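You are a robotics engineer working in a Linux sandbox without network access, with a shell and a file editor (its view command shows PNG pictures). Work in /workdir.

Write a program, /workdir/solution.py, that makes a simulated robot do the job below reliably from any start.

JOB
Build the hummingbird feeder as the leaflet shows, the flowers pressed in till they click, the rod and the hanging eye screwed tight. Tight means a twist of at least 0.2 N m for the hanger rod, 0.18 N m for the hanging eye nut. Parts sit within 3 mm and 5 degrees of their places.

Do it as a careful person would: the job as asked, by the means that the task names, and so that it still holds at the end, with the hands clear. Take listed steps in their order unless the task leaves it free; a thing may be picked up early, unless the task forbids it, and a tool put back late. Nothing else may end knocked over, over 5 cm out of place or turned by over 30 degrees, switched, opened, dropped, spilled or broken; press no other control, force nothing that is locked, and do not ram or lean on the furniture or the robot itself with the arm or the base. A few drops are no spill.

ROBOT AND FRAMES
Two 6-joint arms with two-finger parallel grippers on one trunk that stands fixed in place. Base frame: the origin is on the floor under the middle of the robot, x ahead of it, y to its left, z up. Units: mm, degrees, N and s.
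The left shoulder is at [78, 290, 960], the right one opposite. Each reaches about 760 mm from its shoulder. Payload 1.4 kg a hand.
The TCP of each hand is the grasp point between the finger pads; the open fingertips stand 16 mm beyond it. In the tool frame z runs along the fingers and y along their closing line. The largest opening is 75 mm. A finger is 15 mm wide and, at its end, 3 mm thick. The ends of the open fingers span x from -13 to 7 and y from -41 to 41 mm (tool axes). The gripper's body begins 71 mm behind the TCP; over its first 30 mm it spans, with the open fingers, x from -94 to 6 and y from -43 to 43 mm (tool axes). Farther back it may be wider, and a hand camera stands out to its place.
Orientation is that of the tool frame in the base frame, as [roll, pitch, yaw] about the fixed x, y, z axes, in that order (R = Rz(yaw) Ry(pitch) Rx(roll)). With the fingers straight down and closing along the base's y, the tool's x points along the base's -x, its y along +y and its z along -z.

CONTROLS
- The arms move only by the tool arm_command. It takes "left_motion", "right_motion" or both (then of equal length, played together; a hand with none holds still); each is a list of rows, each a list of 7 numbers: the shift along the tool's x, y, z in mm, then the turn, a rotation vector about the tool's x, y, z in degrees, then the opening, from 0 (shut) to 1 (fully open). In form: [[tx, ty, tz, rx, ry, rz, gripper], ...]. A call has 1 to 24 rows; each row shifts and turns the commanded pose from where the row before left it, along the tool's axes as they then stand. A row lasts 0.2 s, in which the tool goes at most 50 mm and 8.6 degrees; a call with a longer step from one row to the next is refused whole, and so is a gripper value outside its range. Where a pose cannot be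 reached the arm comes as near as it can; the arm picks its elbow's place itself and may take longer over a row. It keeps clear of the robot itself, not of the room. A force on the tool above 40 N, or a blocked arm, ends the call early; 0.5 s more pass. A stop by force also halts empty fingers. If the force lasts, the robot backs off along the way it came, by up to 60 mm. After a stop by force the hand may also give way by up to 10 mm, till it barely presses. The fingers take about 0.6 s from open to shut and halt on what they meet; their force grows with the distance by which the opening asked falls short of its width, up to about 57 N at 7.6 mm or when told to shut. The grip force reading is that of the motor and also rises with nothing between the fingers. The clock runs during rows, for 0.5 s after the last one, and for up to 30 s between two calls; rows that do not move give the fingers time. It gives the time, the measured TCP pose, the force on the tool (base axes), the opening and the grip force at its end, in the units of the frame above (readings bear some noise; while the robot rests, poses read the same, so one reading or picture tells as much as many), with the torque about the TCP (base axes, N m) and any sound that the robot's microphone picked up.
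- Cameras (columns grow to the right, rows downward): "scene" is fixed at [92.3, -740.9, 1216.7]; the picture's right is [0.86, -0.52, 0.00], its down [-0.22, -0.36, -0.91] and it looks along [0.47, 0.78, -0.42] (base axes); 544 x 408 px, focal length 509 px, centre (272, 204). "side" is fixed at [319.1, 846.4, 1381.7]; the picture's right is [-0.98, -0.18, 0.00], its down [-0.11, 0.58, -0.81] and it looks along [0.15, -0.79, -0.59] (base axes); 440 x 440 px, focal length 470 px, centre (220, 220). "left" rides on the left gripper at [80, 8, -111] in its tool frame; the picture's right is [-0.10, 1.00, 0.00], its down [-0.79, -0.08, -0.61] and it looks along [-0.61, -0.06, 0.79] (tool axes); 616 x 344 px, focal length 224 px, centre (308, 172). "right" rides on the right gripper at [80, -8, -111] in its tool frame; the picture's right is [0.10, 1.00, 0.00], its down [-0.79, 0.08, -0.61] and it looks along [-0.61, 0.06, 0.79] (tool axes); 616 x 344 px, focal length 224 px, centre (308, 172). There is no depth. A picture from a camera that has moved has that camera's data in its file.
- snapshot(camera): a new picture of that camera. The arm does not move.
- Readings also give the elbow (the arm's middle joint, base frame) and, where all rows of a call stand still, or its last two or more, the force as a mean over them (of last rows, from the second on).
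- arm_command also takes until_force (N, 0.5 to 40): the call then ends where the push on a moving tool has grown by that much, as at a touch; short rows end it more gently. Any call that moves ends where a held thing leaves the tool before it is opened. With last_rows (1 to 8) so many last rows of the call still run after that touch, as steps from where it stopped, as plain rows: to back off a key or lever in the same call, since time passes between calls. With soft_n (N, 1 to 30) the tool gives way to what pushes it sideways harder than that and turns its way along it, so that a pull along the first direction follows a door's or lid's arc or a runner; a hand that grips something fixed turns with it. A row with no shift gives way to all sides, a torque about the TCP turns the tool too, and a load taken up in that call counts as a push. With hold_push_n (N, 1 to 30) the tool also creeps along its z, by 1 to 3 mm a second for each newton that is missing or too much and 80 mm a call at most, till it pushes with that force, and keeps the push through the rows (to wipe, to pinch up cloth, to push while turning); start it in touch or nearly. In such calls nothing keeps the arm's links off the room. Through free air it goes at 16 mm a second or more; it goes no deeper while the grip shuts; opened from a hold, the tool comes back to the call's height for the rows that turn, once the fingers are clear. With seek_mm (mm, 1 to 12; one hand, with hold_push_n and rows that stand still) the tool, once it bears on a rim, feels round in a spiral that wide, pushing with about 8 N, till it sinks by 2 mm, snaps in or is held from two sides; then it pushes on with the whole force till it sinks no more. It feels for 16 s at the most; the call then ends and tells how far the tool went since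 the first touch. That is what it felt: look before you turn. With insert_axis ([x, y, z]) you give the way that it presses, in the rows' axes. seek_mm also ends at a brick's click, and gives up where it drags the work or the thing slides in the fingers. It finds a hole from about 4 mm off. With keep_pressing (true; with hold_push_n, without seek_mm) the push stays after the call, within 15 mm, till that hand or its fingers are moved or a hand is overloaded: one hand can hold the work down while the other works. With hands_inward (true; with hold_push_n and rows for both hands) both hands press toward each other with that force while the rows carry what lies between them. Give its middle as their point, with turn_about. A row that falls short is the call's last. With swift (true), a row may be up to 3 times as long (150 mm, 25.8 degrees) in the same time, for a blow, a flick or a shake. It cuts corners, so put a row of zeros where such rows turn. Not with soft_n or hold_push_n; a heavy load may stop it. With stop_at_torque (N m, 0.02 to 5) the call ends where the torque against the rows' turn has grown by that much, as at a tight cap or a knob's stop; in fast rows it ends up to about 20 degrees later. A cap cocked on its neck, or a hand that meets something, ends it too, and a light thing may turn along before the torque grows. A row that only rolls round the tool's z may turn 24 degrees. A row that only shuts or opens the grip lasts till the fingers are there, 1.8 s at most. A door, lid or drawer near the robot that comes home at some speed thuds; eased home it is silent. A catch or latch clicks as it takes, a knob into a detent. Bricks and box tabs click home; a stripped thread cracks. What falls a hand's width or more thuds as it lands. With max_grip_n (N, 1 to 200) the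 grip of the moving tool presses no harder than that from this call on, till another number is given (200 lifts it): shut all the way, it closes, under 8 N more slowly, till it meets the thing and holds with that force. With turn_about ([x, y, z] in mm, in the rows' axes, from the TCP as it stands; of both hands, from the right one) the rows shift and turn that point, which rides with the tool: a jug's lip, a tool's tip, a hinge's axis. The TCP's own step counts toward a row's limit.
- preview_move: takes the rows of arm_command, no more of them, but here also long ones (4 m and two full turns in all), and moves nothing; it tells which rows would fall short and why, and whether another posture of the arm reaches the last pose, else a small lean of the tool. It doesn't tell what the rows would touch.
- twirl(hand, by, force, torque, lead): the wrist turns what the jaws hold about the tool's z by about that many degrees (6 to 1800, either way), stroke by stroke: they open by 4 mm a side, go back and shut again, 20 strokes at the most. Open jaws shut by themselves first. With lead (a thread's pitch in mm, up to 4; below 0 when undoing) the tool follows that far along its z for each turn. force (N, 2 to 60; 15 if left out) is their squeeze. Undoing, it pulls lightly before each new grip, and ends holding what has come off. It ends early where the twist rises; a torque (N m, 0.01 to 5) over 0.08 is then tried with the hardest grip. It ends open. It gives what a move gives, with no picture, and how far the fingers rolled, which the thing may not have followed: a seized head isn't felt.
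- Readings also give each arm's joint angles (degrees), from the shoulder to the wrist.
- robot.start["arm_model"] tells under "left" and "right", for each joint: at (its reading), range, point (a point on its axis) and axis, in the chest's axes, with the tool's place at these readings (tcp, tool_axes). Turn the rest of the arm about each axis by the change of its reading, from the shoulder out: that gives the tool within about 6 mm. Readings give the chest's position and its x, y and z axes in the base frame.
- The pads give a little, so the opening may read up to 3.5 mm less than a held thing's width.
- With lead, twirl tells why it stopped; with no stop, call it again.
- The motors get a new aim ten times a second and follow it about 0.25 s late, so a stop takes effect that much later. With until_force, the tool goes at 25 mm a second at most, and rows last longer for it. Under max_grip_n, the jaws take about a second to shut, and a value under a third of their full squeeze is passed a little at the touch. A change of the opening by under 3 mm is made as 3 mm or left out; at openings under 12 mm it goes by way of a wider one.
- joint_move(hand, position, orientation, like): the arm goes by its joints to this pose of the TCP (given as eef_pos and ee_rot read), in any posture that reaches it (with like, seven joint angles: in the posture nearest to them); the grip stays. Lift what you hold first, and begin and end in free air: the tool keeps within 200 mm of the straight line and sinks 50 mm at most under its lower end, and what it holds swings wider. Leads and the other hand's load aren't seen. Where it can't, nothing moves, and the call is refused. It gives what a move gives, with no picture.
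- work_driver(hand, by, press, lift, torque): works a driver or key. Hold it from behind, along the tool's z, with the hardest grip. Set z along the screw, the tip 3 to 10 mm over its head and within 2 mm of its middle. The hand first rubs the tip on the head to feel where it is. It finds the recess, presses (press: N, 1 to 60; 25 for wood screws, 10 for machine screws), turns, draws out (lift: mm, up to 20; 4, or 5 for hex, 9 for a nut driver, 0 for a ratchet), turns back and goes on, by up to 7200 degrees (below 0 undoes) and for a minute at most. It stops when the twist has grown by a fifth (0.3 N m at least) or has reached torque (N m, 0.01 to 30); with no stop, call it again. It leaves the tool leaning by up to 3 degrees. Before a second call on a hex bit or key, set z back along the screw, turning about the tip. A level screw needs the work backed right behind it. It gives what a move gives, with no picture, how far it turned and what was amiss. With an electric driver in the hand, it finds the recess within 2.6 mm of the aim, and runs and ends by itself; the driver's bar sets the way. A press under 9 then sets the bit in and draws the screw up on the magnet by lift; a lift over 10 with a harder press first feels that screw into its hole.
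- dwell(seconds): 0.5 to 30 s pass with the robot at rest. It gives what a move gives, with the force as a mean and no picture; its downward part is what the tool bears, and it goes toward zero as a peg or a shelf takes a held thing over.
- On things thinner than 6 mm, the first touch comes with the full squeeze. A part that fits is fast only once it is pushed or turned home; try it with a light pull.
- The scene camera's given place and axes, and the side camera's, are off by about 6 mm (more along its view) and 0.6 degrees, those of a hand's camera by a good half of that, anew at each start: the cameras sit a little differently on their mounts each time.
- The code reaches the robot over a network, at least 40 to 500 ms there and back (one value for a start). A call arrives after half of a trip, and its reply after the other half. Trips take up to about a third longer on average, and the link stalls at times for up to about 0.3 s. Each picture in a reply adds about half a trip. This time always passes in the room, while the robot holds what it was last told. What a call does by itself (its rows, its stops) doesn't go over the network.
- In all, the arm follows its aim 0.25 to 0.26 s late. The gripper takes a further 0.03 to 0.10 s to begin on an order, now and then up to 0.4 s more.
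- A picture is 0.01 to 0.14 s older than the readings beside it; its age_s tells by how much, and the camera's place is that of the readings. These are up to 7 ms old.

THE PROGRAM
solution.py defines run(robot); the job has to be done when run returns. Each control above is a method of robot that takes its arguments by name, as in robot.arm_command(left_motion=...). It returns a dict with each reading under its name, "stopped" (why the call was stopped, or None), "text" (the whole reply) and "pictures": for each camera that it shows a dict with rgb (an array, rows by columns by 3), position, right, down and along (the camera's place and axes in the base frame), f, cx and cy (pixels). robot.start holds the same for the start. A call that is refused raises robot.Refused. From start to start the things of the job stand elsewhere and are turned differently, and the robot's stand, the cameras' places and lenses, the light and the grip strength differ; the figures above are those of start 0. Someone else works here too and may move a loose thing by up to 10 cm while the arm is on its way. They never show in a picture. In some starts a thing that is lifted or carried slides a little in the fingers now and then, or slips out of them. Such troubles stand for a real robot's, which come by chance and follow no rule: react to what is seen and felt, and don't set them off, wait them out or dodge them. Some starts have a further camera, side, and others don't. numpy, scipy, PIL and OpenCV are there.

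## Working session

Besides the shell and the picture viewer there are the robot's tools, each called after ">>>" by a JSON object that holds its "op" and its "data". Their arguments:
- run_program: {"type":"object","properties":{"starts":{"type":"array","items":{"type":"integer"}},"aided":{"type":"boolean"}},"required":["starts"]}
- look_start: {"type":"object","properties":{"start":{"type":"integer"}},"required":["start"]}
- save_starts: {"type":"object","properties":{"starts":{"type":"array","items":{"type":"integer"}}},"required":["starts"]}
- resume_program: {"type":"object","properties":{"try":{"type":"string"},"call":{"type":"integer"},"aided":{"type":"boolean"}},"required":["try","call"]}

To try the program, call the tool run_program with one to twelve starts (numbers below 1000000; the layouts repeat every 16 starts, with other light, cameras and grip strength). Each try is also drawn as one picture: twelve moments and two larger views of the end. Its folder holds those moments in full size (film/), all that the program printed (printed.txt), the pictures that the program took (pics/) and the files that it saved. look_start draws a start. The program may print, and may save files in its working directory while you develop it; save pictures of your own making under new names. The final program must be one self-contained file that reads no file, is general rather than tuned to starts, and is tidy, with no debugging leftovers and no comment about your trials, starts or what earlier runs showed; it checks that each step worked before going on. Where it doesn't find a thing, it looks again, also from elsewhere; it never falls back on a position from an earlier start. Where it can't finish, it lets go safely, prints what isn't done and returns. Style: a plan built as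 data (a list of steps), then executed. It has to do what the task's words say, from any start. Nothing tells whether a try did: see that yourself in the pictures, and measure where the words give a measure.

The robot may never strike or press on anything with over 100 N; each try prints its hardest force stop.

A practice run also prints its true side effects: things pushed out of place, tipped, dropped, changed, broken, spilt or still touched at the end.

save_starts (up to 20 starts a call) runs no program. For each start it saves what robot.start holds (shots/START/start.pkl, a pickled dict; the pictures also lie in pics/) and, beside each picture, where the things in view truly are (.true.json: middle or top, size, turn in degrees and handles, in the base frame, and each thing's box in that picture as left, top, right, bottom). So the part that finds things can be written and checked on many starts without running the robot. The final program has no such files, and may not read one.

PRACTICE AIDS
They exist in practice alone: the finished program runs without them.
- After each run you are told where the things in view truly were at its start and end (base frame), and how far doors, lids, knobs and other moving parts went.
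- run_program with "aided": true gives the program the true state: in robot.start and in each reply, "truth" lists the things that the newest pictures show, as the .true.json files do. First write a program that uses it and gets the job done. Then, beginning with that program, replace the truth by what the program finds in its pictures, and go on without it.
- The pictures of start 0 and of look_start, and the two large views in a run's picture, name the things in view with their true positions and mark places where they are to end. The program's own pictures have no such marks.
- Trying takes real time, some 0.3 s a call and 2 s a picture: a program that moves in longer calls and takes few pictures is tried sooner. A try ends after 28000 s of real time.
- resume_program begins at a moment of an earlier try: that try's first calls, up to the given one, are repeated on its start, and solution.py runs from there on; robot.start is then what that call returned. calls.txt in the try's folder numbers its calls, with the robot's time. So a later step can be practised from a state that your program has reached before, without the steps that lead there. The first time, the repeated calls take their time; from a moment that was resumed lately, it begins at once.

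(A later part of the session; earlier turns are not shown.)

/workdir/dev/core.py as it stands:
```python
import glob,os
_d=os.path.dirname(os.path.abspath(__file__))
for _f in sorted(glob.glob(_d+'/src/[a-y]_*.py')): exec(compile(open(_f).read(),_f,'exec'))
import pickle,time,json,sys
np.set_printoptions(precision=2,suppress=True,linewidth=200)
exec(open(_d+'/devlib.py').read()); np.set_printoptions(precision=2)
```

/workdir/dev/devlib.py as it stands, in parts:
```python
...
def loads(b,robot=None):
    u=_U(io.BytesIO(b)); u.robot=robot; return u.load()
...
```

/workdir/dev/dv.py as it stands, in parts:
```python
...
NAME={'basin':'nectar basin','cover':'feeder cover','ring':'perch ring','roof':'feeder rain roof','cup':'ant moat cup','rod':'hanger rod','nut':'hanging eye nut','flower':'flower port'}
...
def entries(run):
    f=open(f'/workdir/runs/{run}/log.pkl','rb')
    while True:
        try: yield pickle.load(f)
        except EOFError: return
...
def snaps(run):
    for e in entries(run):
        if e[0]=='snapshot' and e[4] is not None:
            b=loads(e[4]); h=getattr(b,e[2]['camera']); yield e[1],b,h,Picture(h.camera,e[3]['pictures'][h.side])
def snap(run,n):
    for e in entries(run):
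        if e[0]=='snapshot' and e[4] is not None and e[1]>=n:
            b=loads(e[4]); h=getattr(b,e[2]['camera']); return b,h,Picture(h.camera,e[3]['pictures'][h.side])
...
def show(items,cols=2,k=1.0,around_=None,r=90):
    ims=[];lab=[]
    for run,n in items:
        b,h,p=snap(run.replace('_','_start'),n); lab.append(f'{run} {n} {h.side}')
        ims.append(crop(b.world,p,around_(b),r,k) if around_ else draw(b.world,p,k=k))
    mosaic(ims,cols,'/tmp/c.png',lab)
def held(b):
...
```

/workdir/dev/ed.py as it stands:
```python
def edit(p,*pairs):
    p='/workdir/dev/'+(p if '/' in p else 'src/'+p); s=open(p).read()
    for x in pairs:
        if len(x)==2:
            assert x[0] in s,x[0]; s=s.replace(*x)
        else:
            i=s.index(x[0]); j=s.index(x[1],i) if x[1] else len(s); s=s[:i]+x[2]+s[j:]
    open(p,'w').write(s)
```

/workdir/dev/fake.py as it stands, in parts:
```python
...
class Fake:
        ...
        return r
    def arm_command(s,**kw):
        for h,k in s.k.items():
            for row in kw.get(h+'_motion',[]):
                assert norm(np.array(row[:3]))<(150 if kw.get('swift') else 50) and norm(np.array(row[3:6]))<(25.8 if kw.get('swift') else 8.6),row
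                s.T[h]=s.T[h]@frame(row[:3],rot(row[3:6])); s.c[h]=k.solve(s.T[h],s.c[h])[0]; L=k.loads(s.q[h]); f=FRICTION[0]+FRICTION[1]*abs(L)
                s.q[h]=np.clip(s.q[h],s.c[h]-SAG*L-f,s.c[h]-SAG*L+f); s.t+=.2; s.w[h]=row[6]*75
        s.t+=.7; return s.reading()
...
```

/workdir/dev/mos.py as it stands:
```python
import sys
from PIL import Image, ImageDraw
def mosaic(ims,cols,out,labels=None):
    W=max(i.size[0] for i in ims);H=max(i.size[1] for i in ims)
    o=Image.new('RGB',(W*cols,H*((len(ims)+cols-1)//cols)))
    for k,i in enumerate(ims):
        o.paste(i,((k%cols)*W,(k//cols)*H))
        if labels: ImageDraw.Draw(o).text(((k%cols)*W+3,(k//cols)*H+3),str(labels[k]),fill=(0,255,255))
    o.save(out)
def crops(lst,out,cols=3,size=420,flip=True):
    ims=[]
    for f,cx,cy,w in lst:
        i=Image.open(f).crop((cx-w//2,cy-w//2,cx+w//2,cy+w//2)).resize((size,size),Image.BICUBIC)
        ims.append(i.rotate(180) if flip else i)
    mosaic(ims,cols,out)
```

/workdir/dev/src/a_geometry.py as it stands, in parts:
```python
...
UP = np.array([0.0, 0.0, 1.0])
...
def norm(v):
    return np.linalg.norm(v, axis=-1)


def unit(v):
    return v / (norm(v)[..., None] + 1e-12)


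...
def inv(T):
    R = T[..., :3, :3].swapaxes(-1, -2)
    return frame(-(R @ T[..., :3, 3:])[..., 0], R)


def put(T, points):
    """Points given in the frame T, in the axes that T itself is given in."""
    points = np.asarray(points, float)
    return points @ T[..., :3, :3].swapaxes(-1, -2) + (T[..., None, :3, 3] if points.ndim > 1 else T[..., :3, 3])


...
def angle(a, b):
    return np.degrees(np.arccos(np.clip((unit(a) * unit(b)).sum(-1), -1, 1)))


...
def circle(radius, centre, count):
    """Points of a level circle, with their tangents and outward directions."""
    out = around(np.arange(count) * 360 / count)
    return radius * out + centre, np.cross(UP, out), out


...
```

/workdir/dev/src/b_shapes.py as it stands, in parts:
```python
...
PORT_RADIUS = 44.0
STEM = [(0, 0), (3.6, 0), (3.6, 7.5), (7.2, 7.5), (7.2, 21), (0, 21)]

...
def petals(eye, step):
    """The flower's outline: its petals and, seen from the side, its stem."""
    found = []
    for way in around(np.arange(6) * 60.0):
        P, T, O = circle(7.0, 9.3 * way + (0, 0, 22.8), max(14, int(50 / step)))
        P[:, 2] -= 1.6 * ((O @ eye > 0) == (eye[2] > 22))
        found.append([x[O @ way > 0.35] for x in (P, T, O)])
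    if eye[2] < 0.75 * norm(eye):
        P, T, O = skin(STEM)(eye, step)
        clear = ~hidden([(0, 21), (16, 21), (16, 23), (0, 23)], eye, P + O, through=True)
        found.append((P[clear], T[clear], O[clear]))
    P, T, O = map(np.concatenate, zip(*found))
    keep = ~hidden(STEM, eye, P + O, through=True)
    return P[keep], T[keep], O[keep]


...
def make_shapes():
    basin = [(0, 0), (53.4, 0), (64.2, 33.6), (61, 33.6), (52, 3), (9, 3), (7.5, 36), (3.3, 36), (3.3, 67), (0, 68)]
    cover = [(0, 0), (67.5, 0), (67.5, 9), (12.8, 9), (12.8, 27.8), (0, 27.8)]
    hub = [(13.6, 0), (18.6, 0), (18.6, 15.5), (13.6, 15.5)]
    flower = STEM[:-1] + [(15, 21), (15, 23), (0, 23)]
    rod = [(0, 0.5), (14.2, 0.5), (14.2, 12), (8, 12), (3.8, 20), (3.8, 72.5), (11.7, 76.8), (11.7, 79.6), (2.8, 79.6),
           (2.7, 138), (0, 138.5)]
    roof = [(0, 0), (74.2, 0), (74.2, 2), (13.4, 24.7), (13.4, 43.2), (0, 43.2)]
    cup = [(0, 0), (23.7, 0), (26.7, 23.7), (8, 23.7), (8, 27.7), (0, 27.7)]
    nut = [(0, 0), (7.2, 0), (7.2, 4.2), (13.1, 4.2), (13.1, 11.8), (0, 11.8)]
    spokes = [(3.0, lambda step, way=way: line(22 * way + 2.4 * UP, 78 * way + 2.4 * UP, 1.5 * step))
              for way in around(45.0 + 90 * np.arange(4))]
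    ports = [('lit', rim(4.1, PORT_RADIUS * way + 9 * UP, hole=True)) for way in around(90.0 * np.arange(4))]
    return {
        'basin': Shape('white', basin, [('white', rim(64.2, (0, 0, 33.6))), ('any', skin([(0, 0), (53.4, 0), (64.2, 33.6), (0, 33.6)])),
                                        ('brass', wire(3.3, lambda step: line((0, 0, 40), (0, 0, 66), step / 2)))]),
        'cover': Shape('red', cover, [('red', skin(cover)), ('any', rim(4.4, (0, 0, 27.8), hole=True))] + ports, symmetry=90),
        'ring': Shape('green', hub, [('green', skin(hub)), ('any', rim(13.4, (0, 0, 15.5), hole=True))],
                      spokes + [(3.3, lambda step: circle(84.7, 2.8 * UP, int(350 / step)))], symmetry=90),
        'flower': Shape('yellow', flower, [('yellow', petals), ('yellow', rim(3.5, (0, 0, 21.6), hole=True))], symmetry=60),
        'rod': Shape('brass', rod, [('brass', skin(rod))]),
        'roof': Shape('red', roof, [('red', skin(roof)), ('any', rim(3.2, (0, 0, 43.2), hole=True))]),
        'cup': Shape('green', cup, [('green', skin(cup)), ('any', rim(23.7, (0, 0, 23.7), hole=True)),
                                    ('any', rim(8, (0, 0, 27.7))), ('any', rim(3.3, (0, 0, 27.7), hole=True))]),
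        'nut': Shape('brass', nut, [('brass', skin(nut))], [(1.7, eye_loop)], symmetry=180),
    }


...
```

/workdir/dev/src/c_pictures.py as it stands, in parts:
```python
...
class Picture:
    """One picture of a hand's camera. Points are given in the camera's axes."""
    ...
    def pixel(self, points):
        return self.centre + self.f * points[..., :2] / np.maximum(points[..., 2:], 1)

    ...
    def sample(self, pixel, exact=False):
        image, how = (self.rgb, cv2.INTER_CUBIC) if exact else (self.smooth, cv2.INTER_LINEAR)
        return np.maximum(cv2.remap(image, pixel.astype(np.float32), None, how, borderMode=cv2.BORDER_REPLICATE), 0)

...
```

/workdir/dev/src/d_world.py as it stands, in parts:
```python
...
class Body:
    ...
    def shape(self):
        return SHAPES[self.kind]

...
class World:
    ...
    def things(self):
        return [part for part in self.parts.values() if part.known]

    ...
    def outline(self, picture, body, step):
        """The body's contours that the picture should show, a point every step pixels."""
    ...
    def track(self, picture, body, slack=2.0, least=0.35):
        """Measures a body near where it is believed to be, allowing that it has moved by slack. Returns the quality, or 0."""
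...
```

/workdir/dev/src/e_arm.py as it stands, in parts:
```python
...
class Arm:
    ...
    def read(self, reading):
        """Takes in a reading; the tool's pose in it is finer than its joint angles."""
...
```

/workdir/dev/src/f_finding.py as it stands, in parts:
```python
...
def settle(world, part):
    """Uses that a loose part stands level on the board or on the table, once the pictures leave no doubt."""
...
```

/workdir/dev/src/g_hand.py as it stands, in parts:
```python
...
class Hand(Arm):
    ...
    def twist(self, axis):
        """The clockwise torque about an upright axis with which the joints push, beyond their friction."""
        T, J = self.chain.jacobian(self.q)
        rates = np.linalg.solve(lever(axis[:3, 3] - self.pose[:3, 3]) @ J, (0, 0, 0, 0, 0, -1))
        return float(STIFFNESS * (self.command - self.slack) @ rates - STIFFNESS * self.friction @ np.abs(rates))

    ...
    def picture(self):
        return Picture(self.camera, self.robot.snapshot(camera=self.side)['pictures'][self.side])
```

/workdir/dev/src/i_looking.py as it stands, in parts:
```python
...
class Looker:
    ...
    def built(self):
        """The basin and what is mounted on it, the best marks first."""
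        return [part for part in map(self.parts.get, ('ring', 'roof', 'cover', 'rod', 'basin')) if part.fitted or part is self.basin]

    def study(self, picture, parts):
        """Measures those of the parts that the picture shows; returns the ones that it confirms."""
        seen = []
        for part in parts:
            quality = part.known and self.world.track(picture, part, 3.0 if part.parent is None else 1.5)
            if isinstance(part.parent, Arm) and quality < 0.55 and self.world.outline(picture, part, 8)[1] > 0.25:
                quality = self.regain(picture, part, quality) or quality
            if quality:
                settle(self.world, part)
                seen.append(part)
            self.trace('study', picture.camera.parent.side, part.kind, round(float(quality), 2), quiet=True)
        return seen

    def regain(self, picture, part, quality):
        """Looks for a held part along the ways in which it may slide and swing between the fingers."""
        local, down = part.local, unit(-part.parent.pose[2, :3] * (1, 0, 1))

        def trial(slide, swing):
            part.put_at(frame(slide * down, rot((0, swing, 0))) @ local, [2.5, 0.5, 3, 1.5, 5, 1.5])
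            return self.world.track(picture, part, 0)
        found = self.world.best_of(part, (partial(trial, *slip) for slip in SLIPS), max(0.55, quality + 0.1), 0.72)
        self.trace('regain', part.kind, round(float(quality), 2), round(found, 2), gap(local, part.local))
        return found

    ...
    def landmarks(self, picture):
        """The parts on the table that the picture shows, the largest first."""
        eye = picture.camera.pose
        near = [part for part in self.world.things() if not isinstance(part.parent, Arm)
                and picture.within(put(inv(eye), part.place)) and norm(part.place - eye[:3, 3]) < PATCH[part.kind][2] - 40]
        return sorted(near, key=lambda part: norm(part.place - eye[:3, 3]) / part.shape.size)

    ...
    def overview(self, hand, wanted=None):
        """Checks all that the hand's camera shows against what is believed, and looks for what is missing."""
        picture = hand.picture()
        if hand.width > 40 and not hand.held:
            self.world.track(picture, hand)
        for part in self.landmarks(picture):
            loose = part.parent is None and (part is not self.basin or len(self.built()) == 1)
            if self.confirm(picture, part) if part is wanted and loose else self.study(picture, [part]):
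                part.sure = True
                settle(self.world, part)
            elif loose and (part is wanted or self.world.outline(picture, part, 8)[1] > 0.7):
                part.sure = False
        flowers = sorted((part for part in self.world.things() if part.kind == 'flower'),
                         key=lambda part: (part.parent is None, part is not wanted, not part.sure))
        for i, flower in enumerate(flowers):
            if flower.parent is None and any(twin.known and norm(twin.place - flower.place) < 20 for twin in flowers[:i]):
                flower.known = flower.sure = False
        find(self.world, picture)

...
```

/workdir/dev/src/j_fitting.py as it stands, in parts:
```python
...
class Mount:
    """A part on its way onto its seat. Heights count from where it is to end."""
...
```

```bash
cd /workdir/dev; cat > /tmp/a.py <<'E'
from dv import *
ims=[]
for run,n in (('015_start9',90),('015_start9',197),('015_start3',111),('015_start3',167),('015_start0',369),('015_start11',224)):
    b,h,p=snap(run,n); f=h.held; q=b.world.track(p,f); C=inv(p.camera.pose)@f.pose; eye=inv(C)[:3,3]
    x=unit(np.cross(UP,eye)); g=np.stack(np.meshgrid(np.arange(-20,20,.08),np.arange(30,-5,-.08)),-1)
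    P=g[...,:1]*x+g[...,1:]*UP; im=p.sample(p.pixel(put(C,P.reshape(-1,3))).reshape(g.shape),True); im=(255*np.clip(im/np.percentile(im,97),0,1)**.6).astype(np.uint8)
    for z in range(0,30,5):
        for r in range(-20,20): cv2.circle(im,(int((r+20)/.08),int((30-z)/.08)),2 if r%5==0 else 0,(0,0,255),-1)
    ims.append(Image.fromarray(im)); print(q,'elev',90-angle(eye,UP),norm(eye))
mosaic(ims,3,'/tmp/c.png')
E
rm -f /tmp/c.png; python3 - < /tmp/a.py
```

```text
0.6968983806331049 elev 18.256209024483454 152.20642314601008
0.562607244987573 elev 23.53226297816697 149.77354319700135
0.5687675710584297 elev 10.410833874513969 144.81977916277302
0.638441162217747 elev 10.824791226636393 141.52707880135043
0.7034904486499727 elev 23.082140116599476 155.1265763602203
0.7603584845015343 elev 48.32474455682217 162.83785637931743
```

View /tmp/c.png

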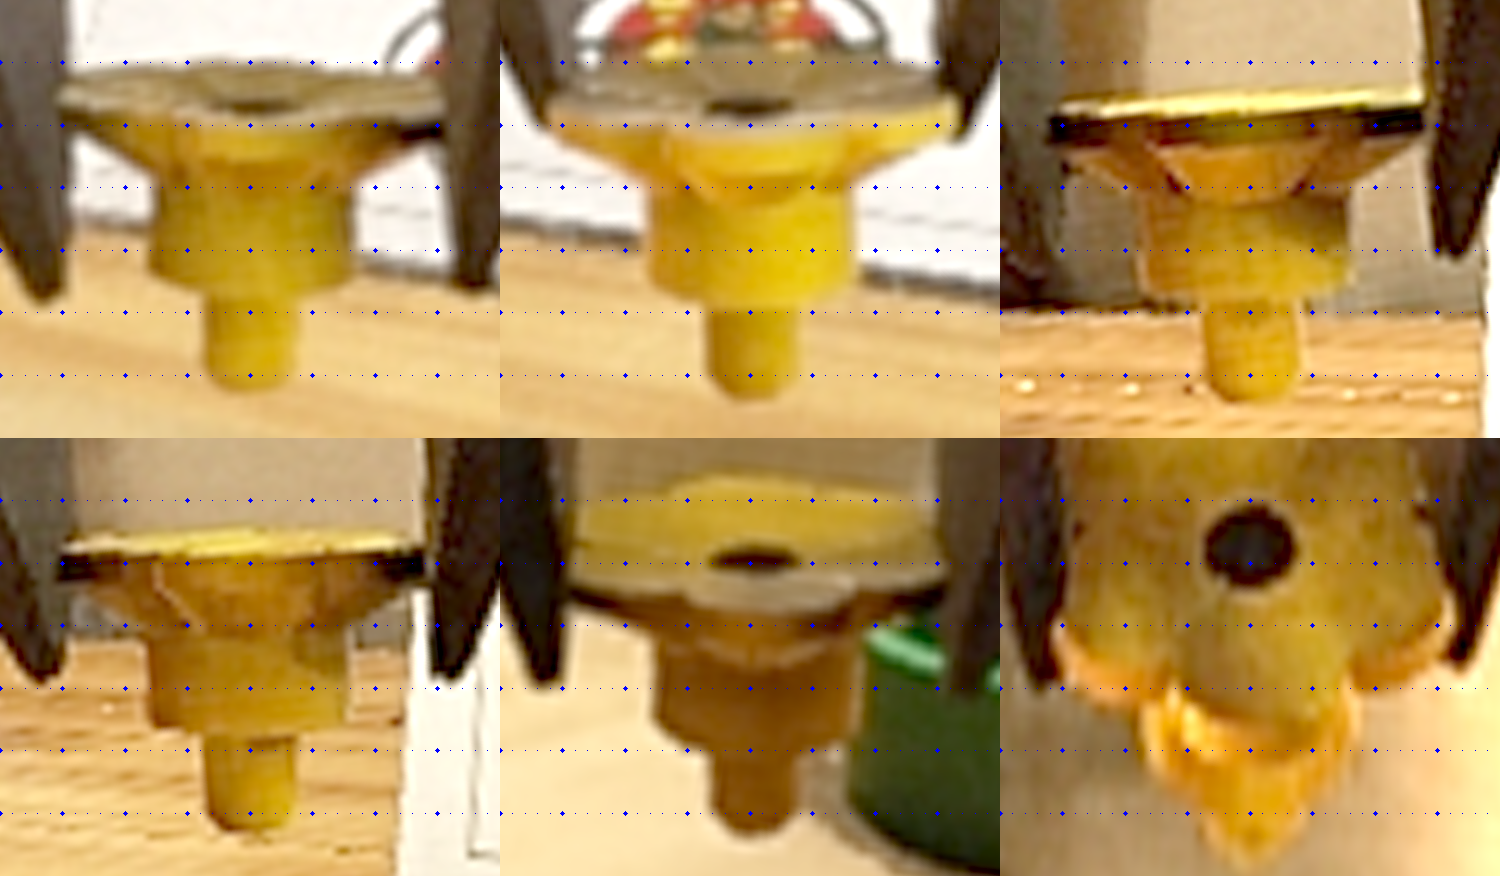

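```bash
cd /workdir/dev; cp -r src src_v3
python3 - <<'E'
from ed import edit
edit('b_shapes.py',("STEM = [(0, 0), (3.6, 0), (3.6, 7.5), (7.2, 7.5), (7.2, 21), (0, 21)]","STEM = [(0, 0), (2.6, 0), (3.8, 1.6), (3.8, 8.3), (8, 8.3), (8, 16), (14.2, 21), (0, 21)]"),
("STEM[:-1] + [(15, 21), (15, 23), (0, 23)]","STEM[:-2] + [(15, 21.5), (15, 23), (0, 23)]"),
("        P, T, O = circle(7.0, 9.3 * way + (0, 0, 22.8), max(14, int(50 / step)))\n        P[:, 2] -= 1.6 *","        P, T, O = circle(7.0, 9.3 * way + (0, 0, 23.2), max(14, int(50 / step)))\n        P[:, 2] -= 1.8 *"),
("if eye[2] < 0.75 * norm(eye):","if eye[2] < 0.88 * norm(eye):"))
edit('i_looking.py',("""        \"\"\"The basin and what is mounted on it, the best marks first.\"\"\"
        return [part for part in map(self.parts.get, ('ring', 'roof', 'cover', 'rod', 'basin')) if part.fitted or part is self.basin]
""","""        \"\"\"What shows where the build stands, the best marks first. The basin counts until the cover hides it.\"\"\"
        return [part for part in map(self.parts.get, ('ring', 'roof', 'cover', 'rod', 'cup')) if part.fitted] or [self.basin]
"""),
("            if isinstance(part.parent, Arm) and quality < 0.55 and self.world.outline(picture, part, 8)[1] > 0.25:","            if part.parent is picture.camera.parent and quality < 0.45 and self.world.outline(picture, part, 8)[1] > 0.25:"),
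("                settle(self.world, part)\n                seen.append(part)","                settle(self.world, part.parent if part.fitted else part)\n                seen.append(part)"),
("max(0.55, quality + 0.1), 0.72)","0.6, 0.75)"),
("        near = [part for part in self.world.things() if not isinstance(part.parent, Arm)\n","        near = [part for part in self.world.things() if not isinstance(part.parent, Arm) and (part is not self.basin or part in self.built())\n"),
("            loose = part.parent is None and (part is not self.basin or len(self.built()) == 1)\n","            loose = part.parent is None\n"))
E
cat >> dv.py <<'E'
def replay(run,n0,n1,at=None,quiet=True):
    """re-runs the filter from snapshot n0 with the present code"""
    b=None; Q=[]
    for e in entries(run.replace('_','_start')):
        if e[1]<n0: continue
        if e[1]>n1: break
        if b is None:
            if e[0]!='snapshot' or e[4] is None: continue
            b=loads(e[4]); part=b.left.held or b.right.held
        if e[0]=='arm_command':
            for a in b.hands: a.read(e[3])
        elif e[2]['camera']!='scene':
            h=getattr(b,e[2]['camera']); p=Picture(h.camera,e[3]['pictures'][h.side]); b.study(p,b.built()); Q.append((h is part.parent,b.world.track(p,part,1.5)))
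        else:
            m=min([Mount(part,k) for k in range(4)] if part.kind=='flower' else [Mount(part)],key=lambda m:m.aside); T=e[3]['truth']; B=[t for t in T if t['name']==NAME['basin']][0]['centre']
            t=min([t for t in T if t['name']==NAME[part.kind]],key=lambda t:norm(np.subtract(t['centre'],B)-(put(part.pose,part.shape.middle)-put(b.basin.pose,b.basin.shape.middle))))
            d=put(part.pose,part.shape.middle)-put(b.basin.pose,b.basin.shape.middle)-np.subtract(t['centre'],B)
            print(f"  {run} {e[1]} h {m.height-m.seat.mouth:.1f} aside {m.aside:.1f} tilt {m.tilt:.0f}/{t['tilt']} truez {t['centre'][2]-744:.0f} err",d.round(1))
    Q=np.array(Q); print(run,'own',Q[Q[:,0]>0,1].mean().round(2),'other',Q[Q[:,0]==0,1].mean().round(2))
E
cat > /tmp/a.py <<'E'
from dv import *
from multiprocessing import Pool
L=[('015_11',89,119),('015_11',138,165),('015_11',186,205),('015_11',224,328),('015_9',90,173),('015_9',197,230),('015_0',92,122),('015_0',230,261),('015_0',297,350),('015_7',140,167),('015_7',187,217),('015_4',92,197),('015_15',95,164),('015_1',84,153)]
for a in L: replay(*a)
E
python3 - < /tmp/a.py
```

```text
  015_11 115 h -1.0 aside 0.9 tilt 2/2 truez 48 err [-1.1 -1.7  0.6]
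  015_11 119 h -6.8 aside 1.0 tilt 1/2 truez 43 err [-0.5 -2.7 -0.2]
015_11 own 0.77 other 0.83
  015_11 161 h -2.4 aside 0.9 tilt 3/4 truez 47 err [ 1.1 -0.3  0.7]
  015_11 165 h -6.4 aside 0.4 tilt 2/3 truez 43 err [0.5 1.9 0.6]
015_11 own 0.9 other 0.68
  015_11 201 h -2.8 aside 0.7 tilt 1/1 truez 46 err [ 1.2 -1.5  0.9]
  015_11 205 h -5.8 aside 0.9 tilt 1/1 truez 43 err [ 0.6 -1.   0.8]
015_11 own 0.67 other 0.9
  015_11 250 h -6.3 aside 3.4 tilt 2/4 truez 44 err [-3.  -2.5  0.2]
  015_11 272 h -1.3 aside 3.3 tilt 2/2 truez 49 err [-3.9 -3.   0.3]
  015_11 276 h -7.6 aside 4.3 tilt 3/4 truez 43 err [-3.3 -1.6  0.1]
  015_11 298 h -1.4 aside 2.5 tilt 2/3 truez 50 err [-3.  -3.2 -0.5]
  015_11 302 h -6.8 aside 2.7 tilt 4/4 truez 45 err [-2.6 -1.5 -0.8]
  015_11 324 h -2.2 aside 1.9 tilt 1/2 truez 49 err [-1.1  0.9 -0.1]
  015_11 328 h -8.3 aside 2.5 tilt 2/3 truez 43 err [-0.9 -0.9 -0.1]
015_11 own 0.66 other 0.81
  015_9 116 h -0.3 aside 1.5 tilt 2/4 truez 49 err [-1.9  0.4  0.7]
  015_9 129 h -1.5 aside 0.3 tilt 2/2 truez 48 err [-1.4  0.7  0.5]
  015_9 151 h -1.9 aside 1.0 tilt 3/4 truez 47 err [-0.8  1.   1. ]
  015_9 173 h -4.5 aside 1.4 tilt 6/7 truez 45 err [-0.9  2.4  0.3]
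015_9 own 0.63 other 0.84
  015_9 208 h -6.8 aside 2.0 tilt 1/3 truez 43 err [-2.3  1.4  0. ]
  015_9 230 h -5.2 aside 0.2 tilt 1/2 truez 45 err [-0.8  1.7 -0.2]
015_9 own 0.79 other 0.77
  015_0 118 h -1.7 aside 0.8 tilt 2/2 truez 48 err [ 0.6 -1.6 -0.7]
  015_0 122 h -5.1 aside 1.0 tilt 2/2 truez 44 err [-0.8 -1.4 -0.2]
015_0 own 0.8 other 0.83
  015_0 257 h 0.2 aside 2.8 tilt 3/2 truez 50 err [-0.4 -0.7 -0.3]
  015_0 261 h -0.0 aside 4.3 tilt 5/3 truez 50 err [-0.3 -1.5 -0.5]
015_0 own 0.81 other 0.48
  015_0 324 h 0.5 aside 5.8 tilt 0/2 truez 50 err [ 0.2 -0.8  0.3]
  015_0 328 h 0.8 aside 12.3 tilt 1/0 truez 50 err [-0.8 -1.5  0.5]
  015_0 350 h -6.6 aside 1.3 tilt 8/6 truez 43 err [-0.4 -1.1 -0.1]
015_0 own 0.75 other 0.42
  015_7 163 h -3.6 aside 0.5 tilt 2/4 truez 46 err [-0.   2.  -0.8]
  015_7 167 h -6.8 aside 0.2 tilt 0/3 truez 43 err [-0.4  1.7 -1. ]
015_7 own 0.92 other 0.59
  015_7 213 h -1.4 aside 0.6 tilt 3/3 truez 47 err [1.7 1.3 0.2]
  015_7 217 h -6.4 aside 1.5 tilt 1/3 truez 43 err [-0.4  1.2 -0.8]
015_7 own 0.91 other 0.7
  015_4 118 h -0.5 aside 2.3 tilt 1/1 truez 138 err [ 2.1 -3.7 -1.1]
  015_4 140 h 1.6 aside 4.2 tilt 1/1 truez 138 err [-0.2 -1.3  0.9]
  015_4 162 h 1.7 aside 8.7 tilt 1/2 truez 138 err [-0.6 -0.7  1.1]
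  015_4 184 h 0.9 aside 6.7 tilt 1/1 truez 138 err [ 0.5 -3.1  0.3]
  015_4 197 h -2.2 aside 0.9 tilt 1/1 truez 135 err [-0.5 -2.1  1.2]
015_4 own 0.76 other 0.81
  015_15 120 h 1.0 aside 3.7 tilt 3/3 truez 138 err [0.9 0.6 0.3]
  015_15 142 h 0.3 aside 3.5 tilt 2/3 truez 138 err [ 0.9  1.9 -0.4]
  015_15 164 h 0.3 aside 5.9 tilt 2/2 truez 138 err [ 0.5  1.6 -0.4]
015_15 own 0.88 other 0.66
  015_1 109 h 1.2 aside 4.6 tilt 1/2 truez 138 err [-0.2 -1.8  0.5]
  015_1 131 h -0.7 aside 2.6 tilt 1/2 truez 135 err [ 0.  -1.1  2.7]
  015_1 153 h -0.9 aside 1.8 tilt 0/4 truez 137 err [-1.4 -1.6  2.3]
015_1 own 0.76 other 0.24
```

```bash
cd /workdir/dev; wc -l src/*; cat src/g_hand.py
```

```text
   149 src/a_geometry.py
   144 src/b_shapes.py
   154 src/c_pictures.py
   221 src/d_world.py
   130 src/e_arm.py
   143 src/f_finding.py
   294 src/g_hand.py
   103 src/h_grasps.py
   223 src/i_looking.py
   294 src/j_fitting.py
   159 src/k_screwing.py
  2014 total


# ---------------------------------------------------------------- moving

FRICTION = np.array([(0.28, 0.15, 0.34, 0.72, 0.66, 0.7), (0, 0.52, 0.29, 0.05, 0, 0)])
SAG = np.array([0.0, -0.085, -0.15, -0.25, 0.0, 0.0])
DELAY = np.array([0.0, 0.05, 0.06, 0.08, 0.1, 0.08])
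STIFFNESS = np.radians([80, 80, 80, 10, 10, 10])
LIFT = np.array([0.0, -1.0, 0.0, 1.0, 0.0, 0.0])
TUCKED = np.array([0.0, 80.0])
OPEN = 75.0


class Trouble(Exception):
    """A step did not work."""


def pointing(azimuth, pitch):
    """Tool axes with the fingers leaning by pitch from straight down toward the azimuth."""
    return rot(np.multiply.outer(azimuth, UP)) @ rot(np.multiply.outer(pitch, (0, -1, 0))) @ np.diag([-1.0, 1.0, -1.0])


def eased(count):
    return (1 - np.cos(np.pi * np.arange(1, count + 1) / count))[:, None] / 2


class Hand(Arm):
    """Drives an arm. Each joint trails its command by its friction, so the command leads it by as much."""

    def __init__(self, robot, world, side):
        super().__init__(world, robot.start, side)
        self.robot, self.reading, self.rows, self.sounds = robot, robot.start, [], ''
        self.command, self.grip, self.held, self.held_width, self.taken_at = self.q.copy(), 1.0, None, 0.0, None
        self.trail, self.trail_spread = np.zeros((6, 2)), np.array([np.diag([f, 0.15]) ** 2 for f in (0.1, 0.25, 0.2, 0.2, 0.15, 0.15)])

    @property
    def friction(self):
        return self.drag(self.q)[0]

    @property
    def slack(self):
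        """The command at which the joints, as they stand, push on nothing."""
        return self.q + self.drag(self.q)[1]

    def drag(self, q):
        """By how many degrees friction and sag keep the joints from their command."""
        load = self.chain.loads(q)
        return FRICTION[0] + FRICTION[1] * np.abs(load) + self.trail[:, 0], SAG * load + self.trail[:, 1]

    def queue(self, commands):
        """Adds rows to the next call; a step too long for one row is split."""
        for command in commands:
            for count in range(1, 40):
                poses = self.chain.links(np.linspace(self.command, command, count + 1))[0]
                steps = inv(poses[:-1]) @ poses[1:]
                rows = np.c_[steps[:, :3, 3], turn_of(steps[:, :3, :3]), np.full(count, self.grip)]
                if norm(rows[:, :3]).max() < 120 and norm(rows[:, 3:6]).max() < 25:
                    break
            self.rows, self.command = self.rows + list(rows), np.array(command)

    def send(self, commands, **options):
        """Plays the rows. Returns whether they ran to their end."""
        self.queue(commands)
        rows, self.rows = np.array(self.rows), []
        if (norm(rows[:, :3]) > 49).any() or (norm(rows[:, 3:6]) > 8.5).any():
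            options['swift'] = True
        for first in range(0, len(rows), 24):
            self.reading = self.robot.arm_command(**{self.side + '_motion': rows[first:first + 24].tolist()}, **options)
            self.sounds += str(self.reading.get('heard') or '')
            for arm in self.world.arms:
                arm.read(self.reading)
            if self.reading['stopped']:
                self.command = self.q.copy()
                break
        if self.held and self.width < max(self.held_width - 6, 0.3 * self.held_width):
            part = self.lose()
            raise Trouble('the %s slipped out' % part.kind)
        return not self.reading['stopped']

    def lose(self):
        part, self.held = self.held, None
        part.hand_to(None)
        part.put_at(raised(part.pose, self.world.board - put(part.pose, part.shape.cloud)[:, 2].min()), [20, 20, 5, 10, 10, 0])
        part.sure = False
        return part

    def follow(self, path, rest=2, free=True, push=0.0):
        """Takes the joints along the path, a row for each of its points, pushing down with the tool if asked."""
        start, at, lead, way, commands = self.q, self.q, self.command - self.slack, np.zeros(6), []
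        lead = np.clip(lead, -self.friction, self.friction)
        speeds = np.gradient(np.vstack([start, path, path[-1]]), axis=0)[1:-1] / 0.2
        speeds[-1] = 0
        for q, speed, friction, sag in zip(path, speeds, *self.drag(path)):
            moves = np.abs(q - at) > 0.12
            way = np.where(moves, np.sign(q - at), way)
            lead = np.where(moves, way * friction, lead)
            at = np.where(moves | (np.sign(q - at) == way), q, at)
            commands.append(at + lead + sag + DELAY * speed + (self.lead_for(q, push) if push else 0))
        done = self.send(commands + commands[-1:] * rest)
        if done and free and len(path) > 4:
            self.learn_trail(way * (np.abs(self.q - start) > 1.5) * (way == np.sign(self.q - start)))
        return done

    def learn_trail(self, way):
        """Learns how far the joints that moved trail their command."""
        misses = np.clip(self.command - self.slack - way * self.friction, -0.6, 0.6)
        for j in np.flatnonzero(way):
            row, spread = np.array([way[j], 1.0]), self.trail_spread[j] + np.diag([0.02, 0.04]) ** 2
            gain = spread @ row / (row @ spread @ row + 0.22 ** 2)
            self.trail[j] += gain * misses[j]
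            self.trail_spread[j] = spread - np.outer(gain, row @ spread)

    def line(self, goal, speed=110, **options):
        """Moves the tool straight to a true pose."""
        step = gap(self.pose, goal)
        length = max(norm(step[:3]), 2.5 * norm(step[3:]))
        path, room = self.solve(moved(self.pose, eased(int(6 * length / speed + 0.4 * np.sqrt(length)) + 2) * step))
        if room.min() < -4 or np.abs(np.diff(np.vstack([self.q, path]), axis=0)).max() > 25:
            raise Trouble('the %s arm does not reach' % self.side)
        return self.follow(path, **options)

    def clearance(self, poses, points, width):
        """For each tool pose, the gripper's distance from the nearest of the points (80 at most), and its lowest height."""
        low = np.min([put(pose, block.corners)[..., 2].min(-1) for pose, block in self.blocks(poses, width)], 0)
        points = points[points[:, 2] > low.min() - 40]
        points = points[norm(points[:, None] - put(poses[::3], (-20, 0, -90))).min(1) < 260]
        near = np.full(len(poses), 80.0)
        for pose, block in self.blocks(poses, width) if len(points) else ():
            near = np.minimum(near, block.distance(put(inv(pose), points)).min(-1))
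        return near, low

    def cloud(self, q=None):
        """Points on this arm and on what it holds, for the other arm to keep away from."""
        q = self.q if q is None else q
        joints, tool = self.chain.links(q)[1], self.pose_at(q)
        corners = [put(pose, (block.corners[:, None] + block.corners).reshape(-1, 3)[::3] / 2) for pose, block in self.blocks(tool)]
        forearm = line(joints[2], joints[3], 40)[0][:, None] + 45 * np.r_[np.eye(3), -np.eye(3)]
        load = [put(tool @ self.held.local, self.held.shape.cloud)] if self.held else []
        return np.concatenate(corners + load + [forearm.reshape(-1, 3)])

    def obstacles(self, skip=(), arms=True):
        clouds = [put(part.pose, part.shape.cloud) for part in self.world.things()
                  if part not in skip and not isinstance(part.parent, Arm)]
        return np.concatenate(clouds + [arm.cloud() for arm in self.world.arms if arms and arm is not self] + [np.zeros((1, 3))])

    def room_along(self, path, points):
        """The distance of the gripper and of what it holds from the points and the board, along a path."""
        poses = self.pose_at(path)
        near, low = self.clearance(poses, points, self.width if self.held else max(self.width, self.grip * OPEN))
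        if self.held:
            load = put(poses @ self.held.local, self.held.shape.cloud[::4])
            middle, bottom, top = load.mean(1), load[..., 2].min(1), load[..., 2].max(1)
            radius = norm((load - middle[:, None])[..., :2]).max(1)
            aside = norm(points[None, :, :2] - middle[:, None, :2]) - radius[:, None]
            apart = np.maximum(bottom[:, None] - points[:, 2], points[:, 2] - top[:, None])
            near, low = np.minimum(near, np.maximum(aside, apart).min(1)), np.minimum(low, bottom)
        return np.minimum(near, low - self.world.board - BOARD)

    def route(self, q, start=None):
        """The way by the joints to q that rises least while it keeps clear, and how much room it has to spare."""
        start = self.q if start is None else start
        points, u, best = self.obstacles(), np.linspace(0, 1, 25)[:, None], (-np.inf, None)
        ends = self.room_along(np.array([start, q]), points)
        for height, wait in ((0, 0), (4, 0.03), (8, 0.07), (13, 0.11), (19, 0.13), (13, 0.25), (26, 0.13), (26, 0.27)):
            across = ramp(u, wait, 1 - wait)
            hump = np.sin(np.pi / 2 * np.minimum(ramp(u, 0, 0.35), ramp(u, 1, 0.65)))
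            path = start + (q - start) * (3 * across ** 2 - 2 * across ** 3 if height else u) + height * hump * LIFT
            path = np.clip(path, np.minimum(self.chain.limits[0] + 3, np.minimum(start, q)),
                           np.maximum(self.chain.limits[1] - 3, np.maximum(start, q)))
            tool = self.pose_at(path)[:, :3, 3]
            wanted = np.minimum(25, np.minimum(ends[0] - 2 + 0.25 * norm(tool - tool[0]), ends[1] - 2 + 0.25 * norm(tool - tool[-1])))
            best = max(best, ((self.room_along(path, points) - wanted).min(), path), key=lambda way: way[0])
            if best[0] > 0:
                break
        return best

    def detour(self, q):
        """The best way to q by a place higher up, or nearer to the trunk, than its two ends."""
        ways = []
        for end in (q, self.q):
            for via in (end + 14 * LIFT, end + 28 * LIFT, np.r_[end[0], TUCKED, end[3:]]):
                via = np.clip(via, self.chain.limits[0] + 3, self.chain.limits[1] - 3)
                if self.room_along(via[None], self.obstacles())[0] > 15:
                    legs = self.route(via), self.route(q, via)
                    ways.append((min(spare for spare, _ in legs), np.vstack([path for _, path in legs])))
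                    if ways[-1][0] > 0:
                        return ways[-1]
        return max(ways, key=lambda way: way[0], default=(-np.inf, None))

    def travel(self, path, speed):
        length = np.r_[0, np.cumsum(np.abs(np.diff(path, axis=0) * (1.2, 1.2, 1, 0.8, 0.7, 0.55)).max(1) + 1e-9)]
        stations = eased(int(6 * length[-1] / speed + 0.5 * np.sqrt(length[-1])) + 2)[:, 0] * length[-1]
        if not self.follow(np.array([np.interp(stations, length, joint) for joint in path.T]).T):
            raise Trouble('the %s arm was stopped on its way' % self.side)

    def reach(self, poses):
        """Joint angles for tool poses, wherever the arm now stands, and their room."""
        wrist = put(poses, (-44, 0, -166)) - self.chain.points[0]
        q = np.zeros(poses.shape[:-2] + (6,)) + (0, 35, 90, 35, 90, 0)
        q[..., 0] = -heading(wrist)
        q[..., 5] = np.clip((heading(poses[..., :3, 1]) - heading(wrist) + 90) % 360 - 180, -125, 125)
        return self.solve(poses, q)

    def outside(self, pose, least=45):
        """A pose clear of all things, which the arm reaches, and from which the open fingers slide straight to this one."""
        slant, far, lean = np.reshape(np.meshgrid([0, 25, -25, 50, -50, 75, -75, 100, -100], [least, 70, 100], [0, 12, 24]), (3, -1))
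        outward = unit(np.cross(pose[:3, 3] - self.chain.points[0], UP))
        steps = np.c_[far[:, None] * around(slant)[:, [1, 0]] @ (pose[:3, [0, 2]] * (1, -1)).T, np.outer(lean, outward)]
        effort, points, best = 0.05 * far + 0.1 * lean + 0.03 * np.abs(slant), self.obstacles(), (-np.inf, pose)
        reached = self.reach(moved(pose, steps))[1] > 2
        for i in np.argsort(effort):
            if reached[i] and 14 - effort[i] > best[0]:
                poses = moved(pose, np.outer(np.linspace(0, 1, 9), steps[i]))
                near, low = self.clearance(poses, points, self.grip * OPEN)
                if near.min() > min(near[0], 4) - 1.5 and low.min() > min(low[0] - 1, self.world.board + 25) and self.reach(poses[1:])[1].min() > -2:
                    shut = min(self.clearance(poses[-1:], points, width)[0][0] for width in (0, 25, 50))
                    best = max(best, (min(shut, 14) - effort[i], poses[-1]), key=lambda way: way[0])
        return best[1]

    def withdraw(self):
        if self.clearance(self.pose[None], self.obstacles(arms=False), 0)[0][0] < 14 or self.pose[2, 3] < self.world.board + 50:
            self.line(self.outside(self.pose))

    def set_fingers(self, width, force=None):
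        self.grip = float(np.clip(width / OPEN, 0, 1))
        return self.send([self.command], **({'max_grip_n': force} if force else {}))

    def sway(self, point):
        """How a point of the tool moves for each degree of each joint."""
        return (lever(point - self.pose[:3, 3]) @ self.kinematics()[1])[:3]

    def miss(self, point, target):
        """How far the target lies beside the arc on which the shoulder alone moves a point of the tool."""
        along = unit(self.sway(point)[:, 1])
        return target - point - along * (along @ (target - point))

    def trim(self, point, target):
        """Brings the point onto that arc with the wrist, whose roll makes the finest steps. The shoulder keeps the height."""
        whole, step = self.sway(point), np.zeros(6)
        sway = np.array([self.miss(point, point + column) for column in whole.T]).T
        for joints in ([3, 5], [3, 4]):
            step[:] = 0
            step[joints] = np.clip(np.linalg.lstsq(sway[:, joints], self.miss(point, target), rcond=None)[0], -3, 3)
            if abs(step[5]) < 2.2:
                break
        step[1] = -(whole @ step)[2] / whole[2, 1]
        way = np.sign(step) * (np.abs(step) * norm(whole.T) > (0, 2.0, 0, 0.35, 0.35, 0.15))
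        ready = np.where(way != 0, self.slack + way * np.maximum(self.friction, way * (self.command - self.slack)), self.command)
        before = self.q
        self.send([ready + share * np.abs(way) * step for share in (0, 0.6, 1, 1, 1)])
        self.trace('trim', np.round(step * np.abs(way), 2).tolist(), np.round(self.q - before, 2).tolist(), quiet=True)

    def dip(self, point, depth):
        """Lowers a point of the tool by the shoulder alone."""
        step = np.eye(6)[1] * -depth / self.sway(point)[2, 1]
        return self.follow(self.q + np.outer((0.13 / abs(step[1]), 0.45, 0.85, 1), step), free=False)

    def rub(self, point):
        """Rubs a point that bears lightly on something to and fro, in lanes side by side, so that it drops into a hole."""
        sway = self.sway(point)
        reach = self.friction[3] + norm(sway[:, 3]) * 0.06 / STIFFNESS[3] / 1.2 + 2.0 / norm(sway[:2, 3])
        lanes = np.repeat([0, 0.7, -0.7, 1.4, -1.4], 4) / norm(sway[:2, 5])
        commands = np.tile(self.command, (22, 1))
        commands[:, 1] -= np.linspace(0, 3, 22) / sway[2, 1]
        commands[:, 3] = self.slack[3] + np.r_[-0.5, -1, -np.cos(np.arange(1, 19) * np.pi / 4), 0, 0] * reach * np.sign(sway[2, 3])
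        commands[2:, 5] = self.slack[5] + lanes + np.sign(lanes) * self.friction[5]
        commands[-2:, 5] = self.slack[5]
        self.send(commands)

    def lead_for(self, q, force, point=None):
        """How far the command has to lead the joints to push straight down (N) at a point, by default the TCP."""
        J = self.chain.jacobian(q)[1]
        return -force * (J if point is None else lever(point - self.pose[:3, 3]) @ J)[2] / np.radians(1000) / STIFFNESS

    def twist(self, axis):
        """The clockwise torque about an upright axis with which the joints push, beyond their friction."""
        T, J = self.chain.jacobian(self.q)
        rates = np.linalg.solve(lever(axis[:3, 3] - self.pose[:3, 3]) @ J, (0, 0, 0, 0, 0, -1))
        return float(STIFFNESS * (self.command - self.slack) @ rates - STIFFNESS * self.friction @ np.abs(rates))

    def press(self, point, forces, until):
        """Pushes a point of the tool straight down with one force after another, until it has done its work."""
        slack, rest, before = self.slack, self.command, 0.0
        leads = self.lead_for(self.q, 1.0, point)
        for force in forces:
            if until() or not self.send(slack + np.outer(np.linspace(before, force, 4)[[1, 2, 3, 3]], leads)):
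                break
            before = force
            self.trace('press', force, self.reading[self.side + '_contact_force'], self.pose[2, 3], self.sounds)
        self.send(np.linspace(self.command, rest, 4)[1:])
        return until()

    def picture(self):
        return Picture(self.camera, self.robot.snapshot(camera=self.side)['pictures'][self.side])
```

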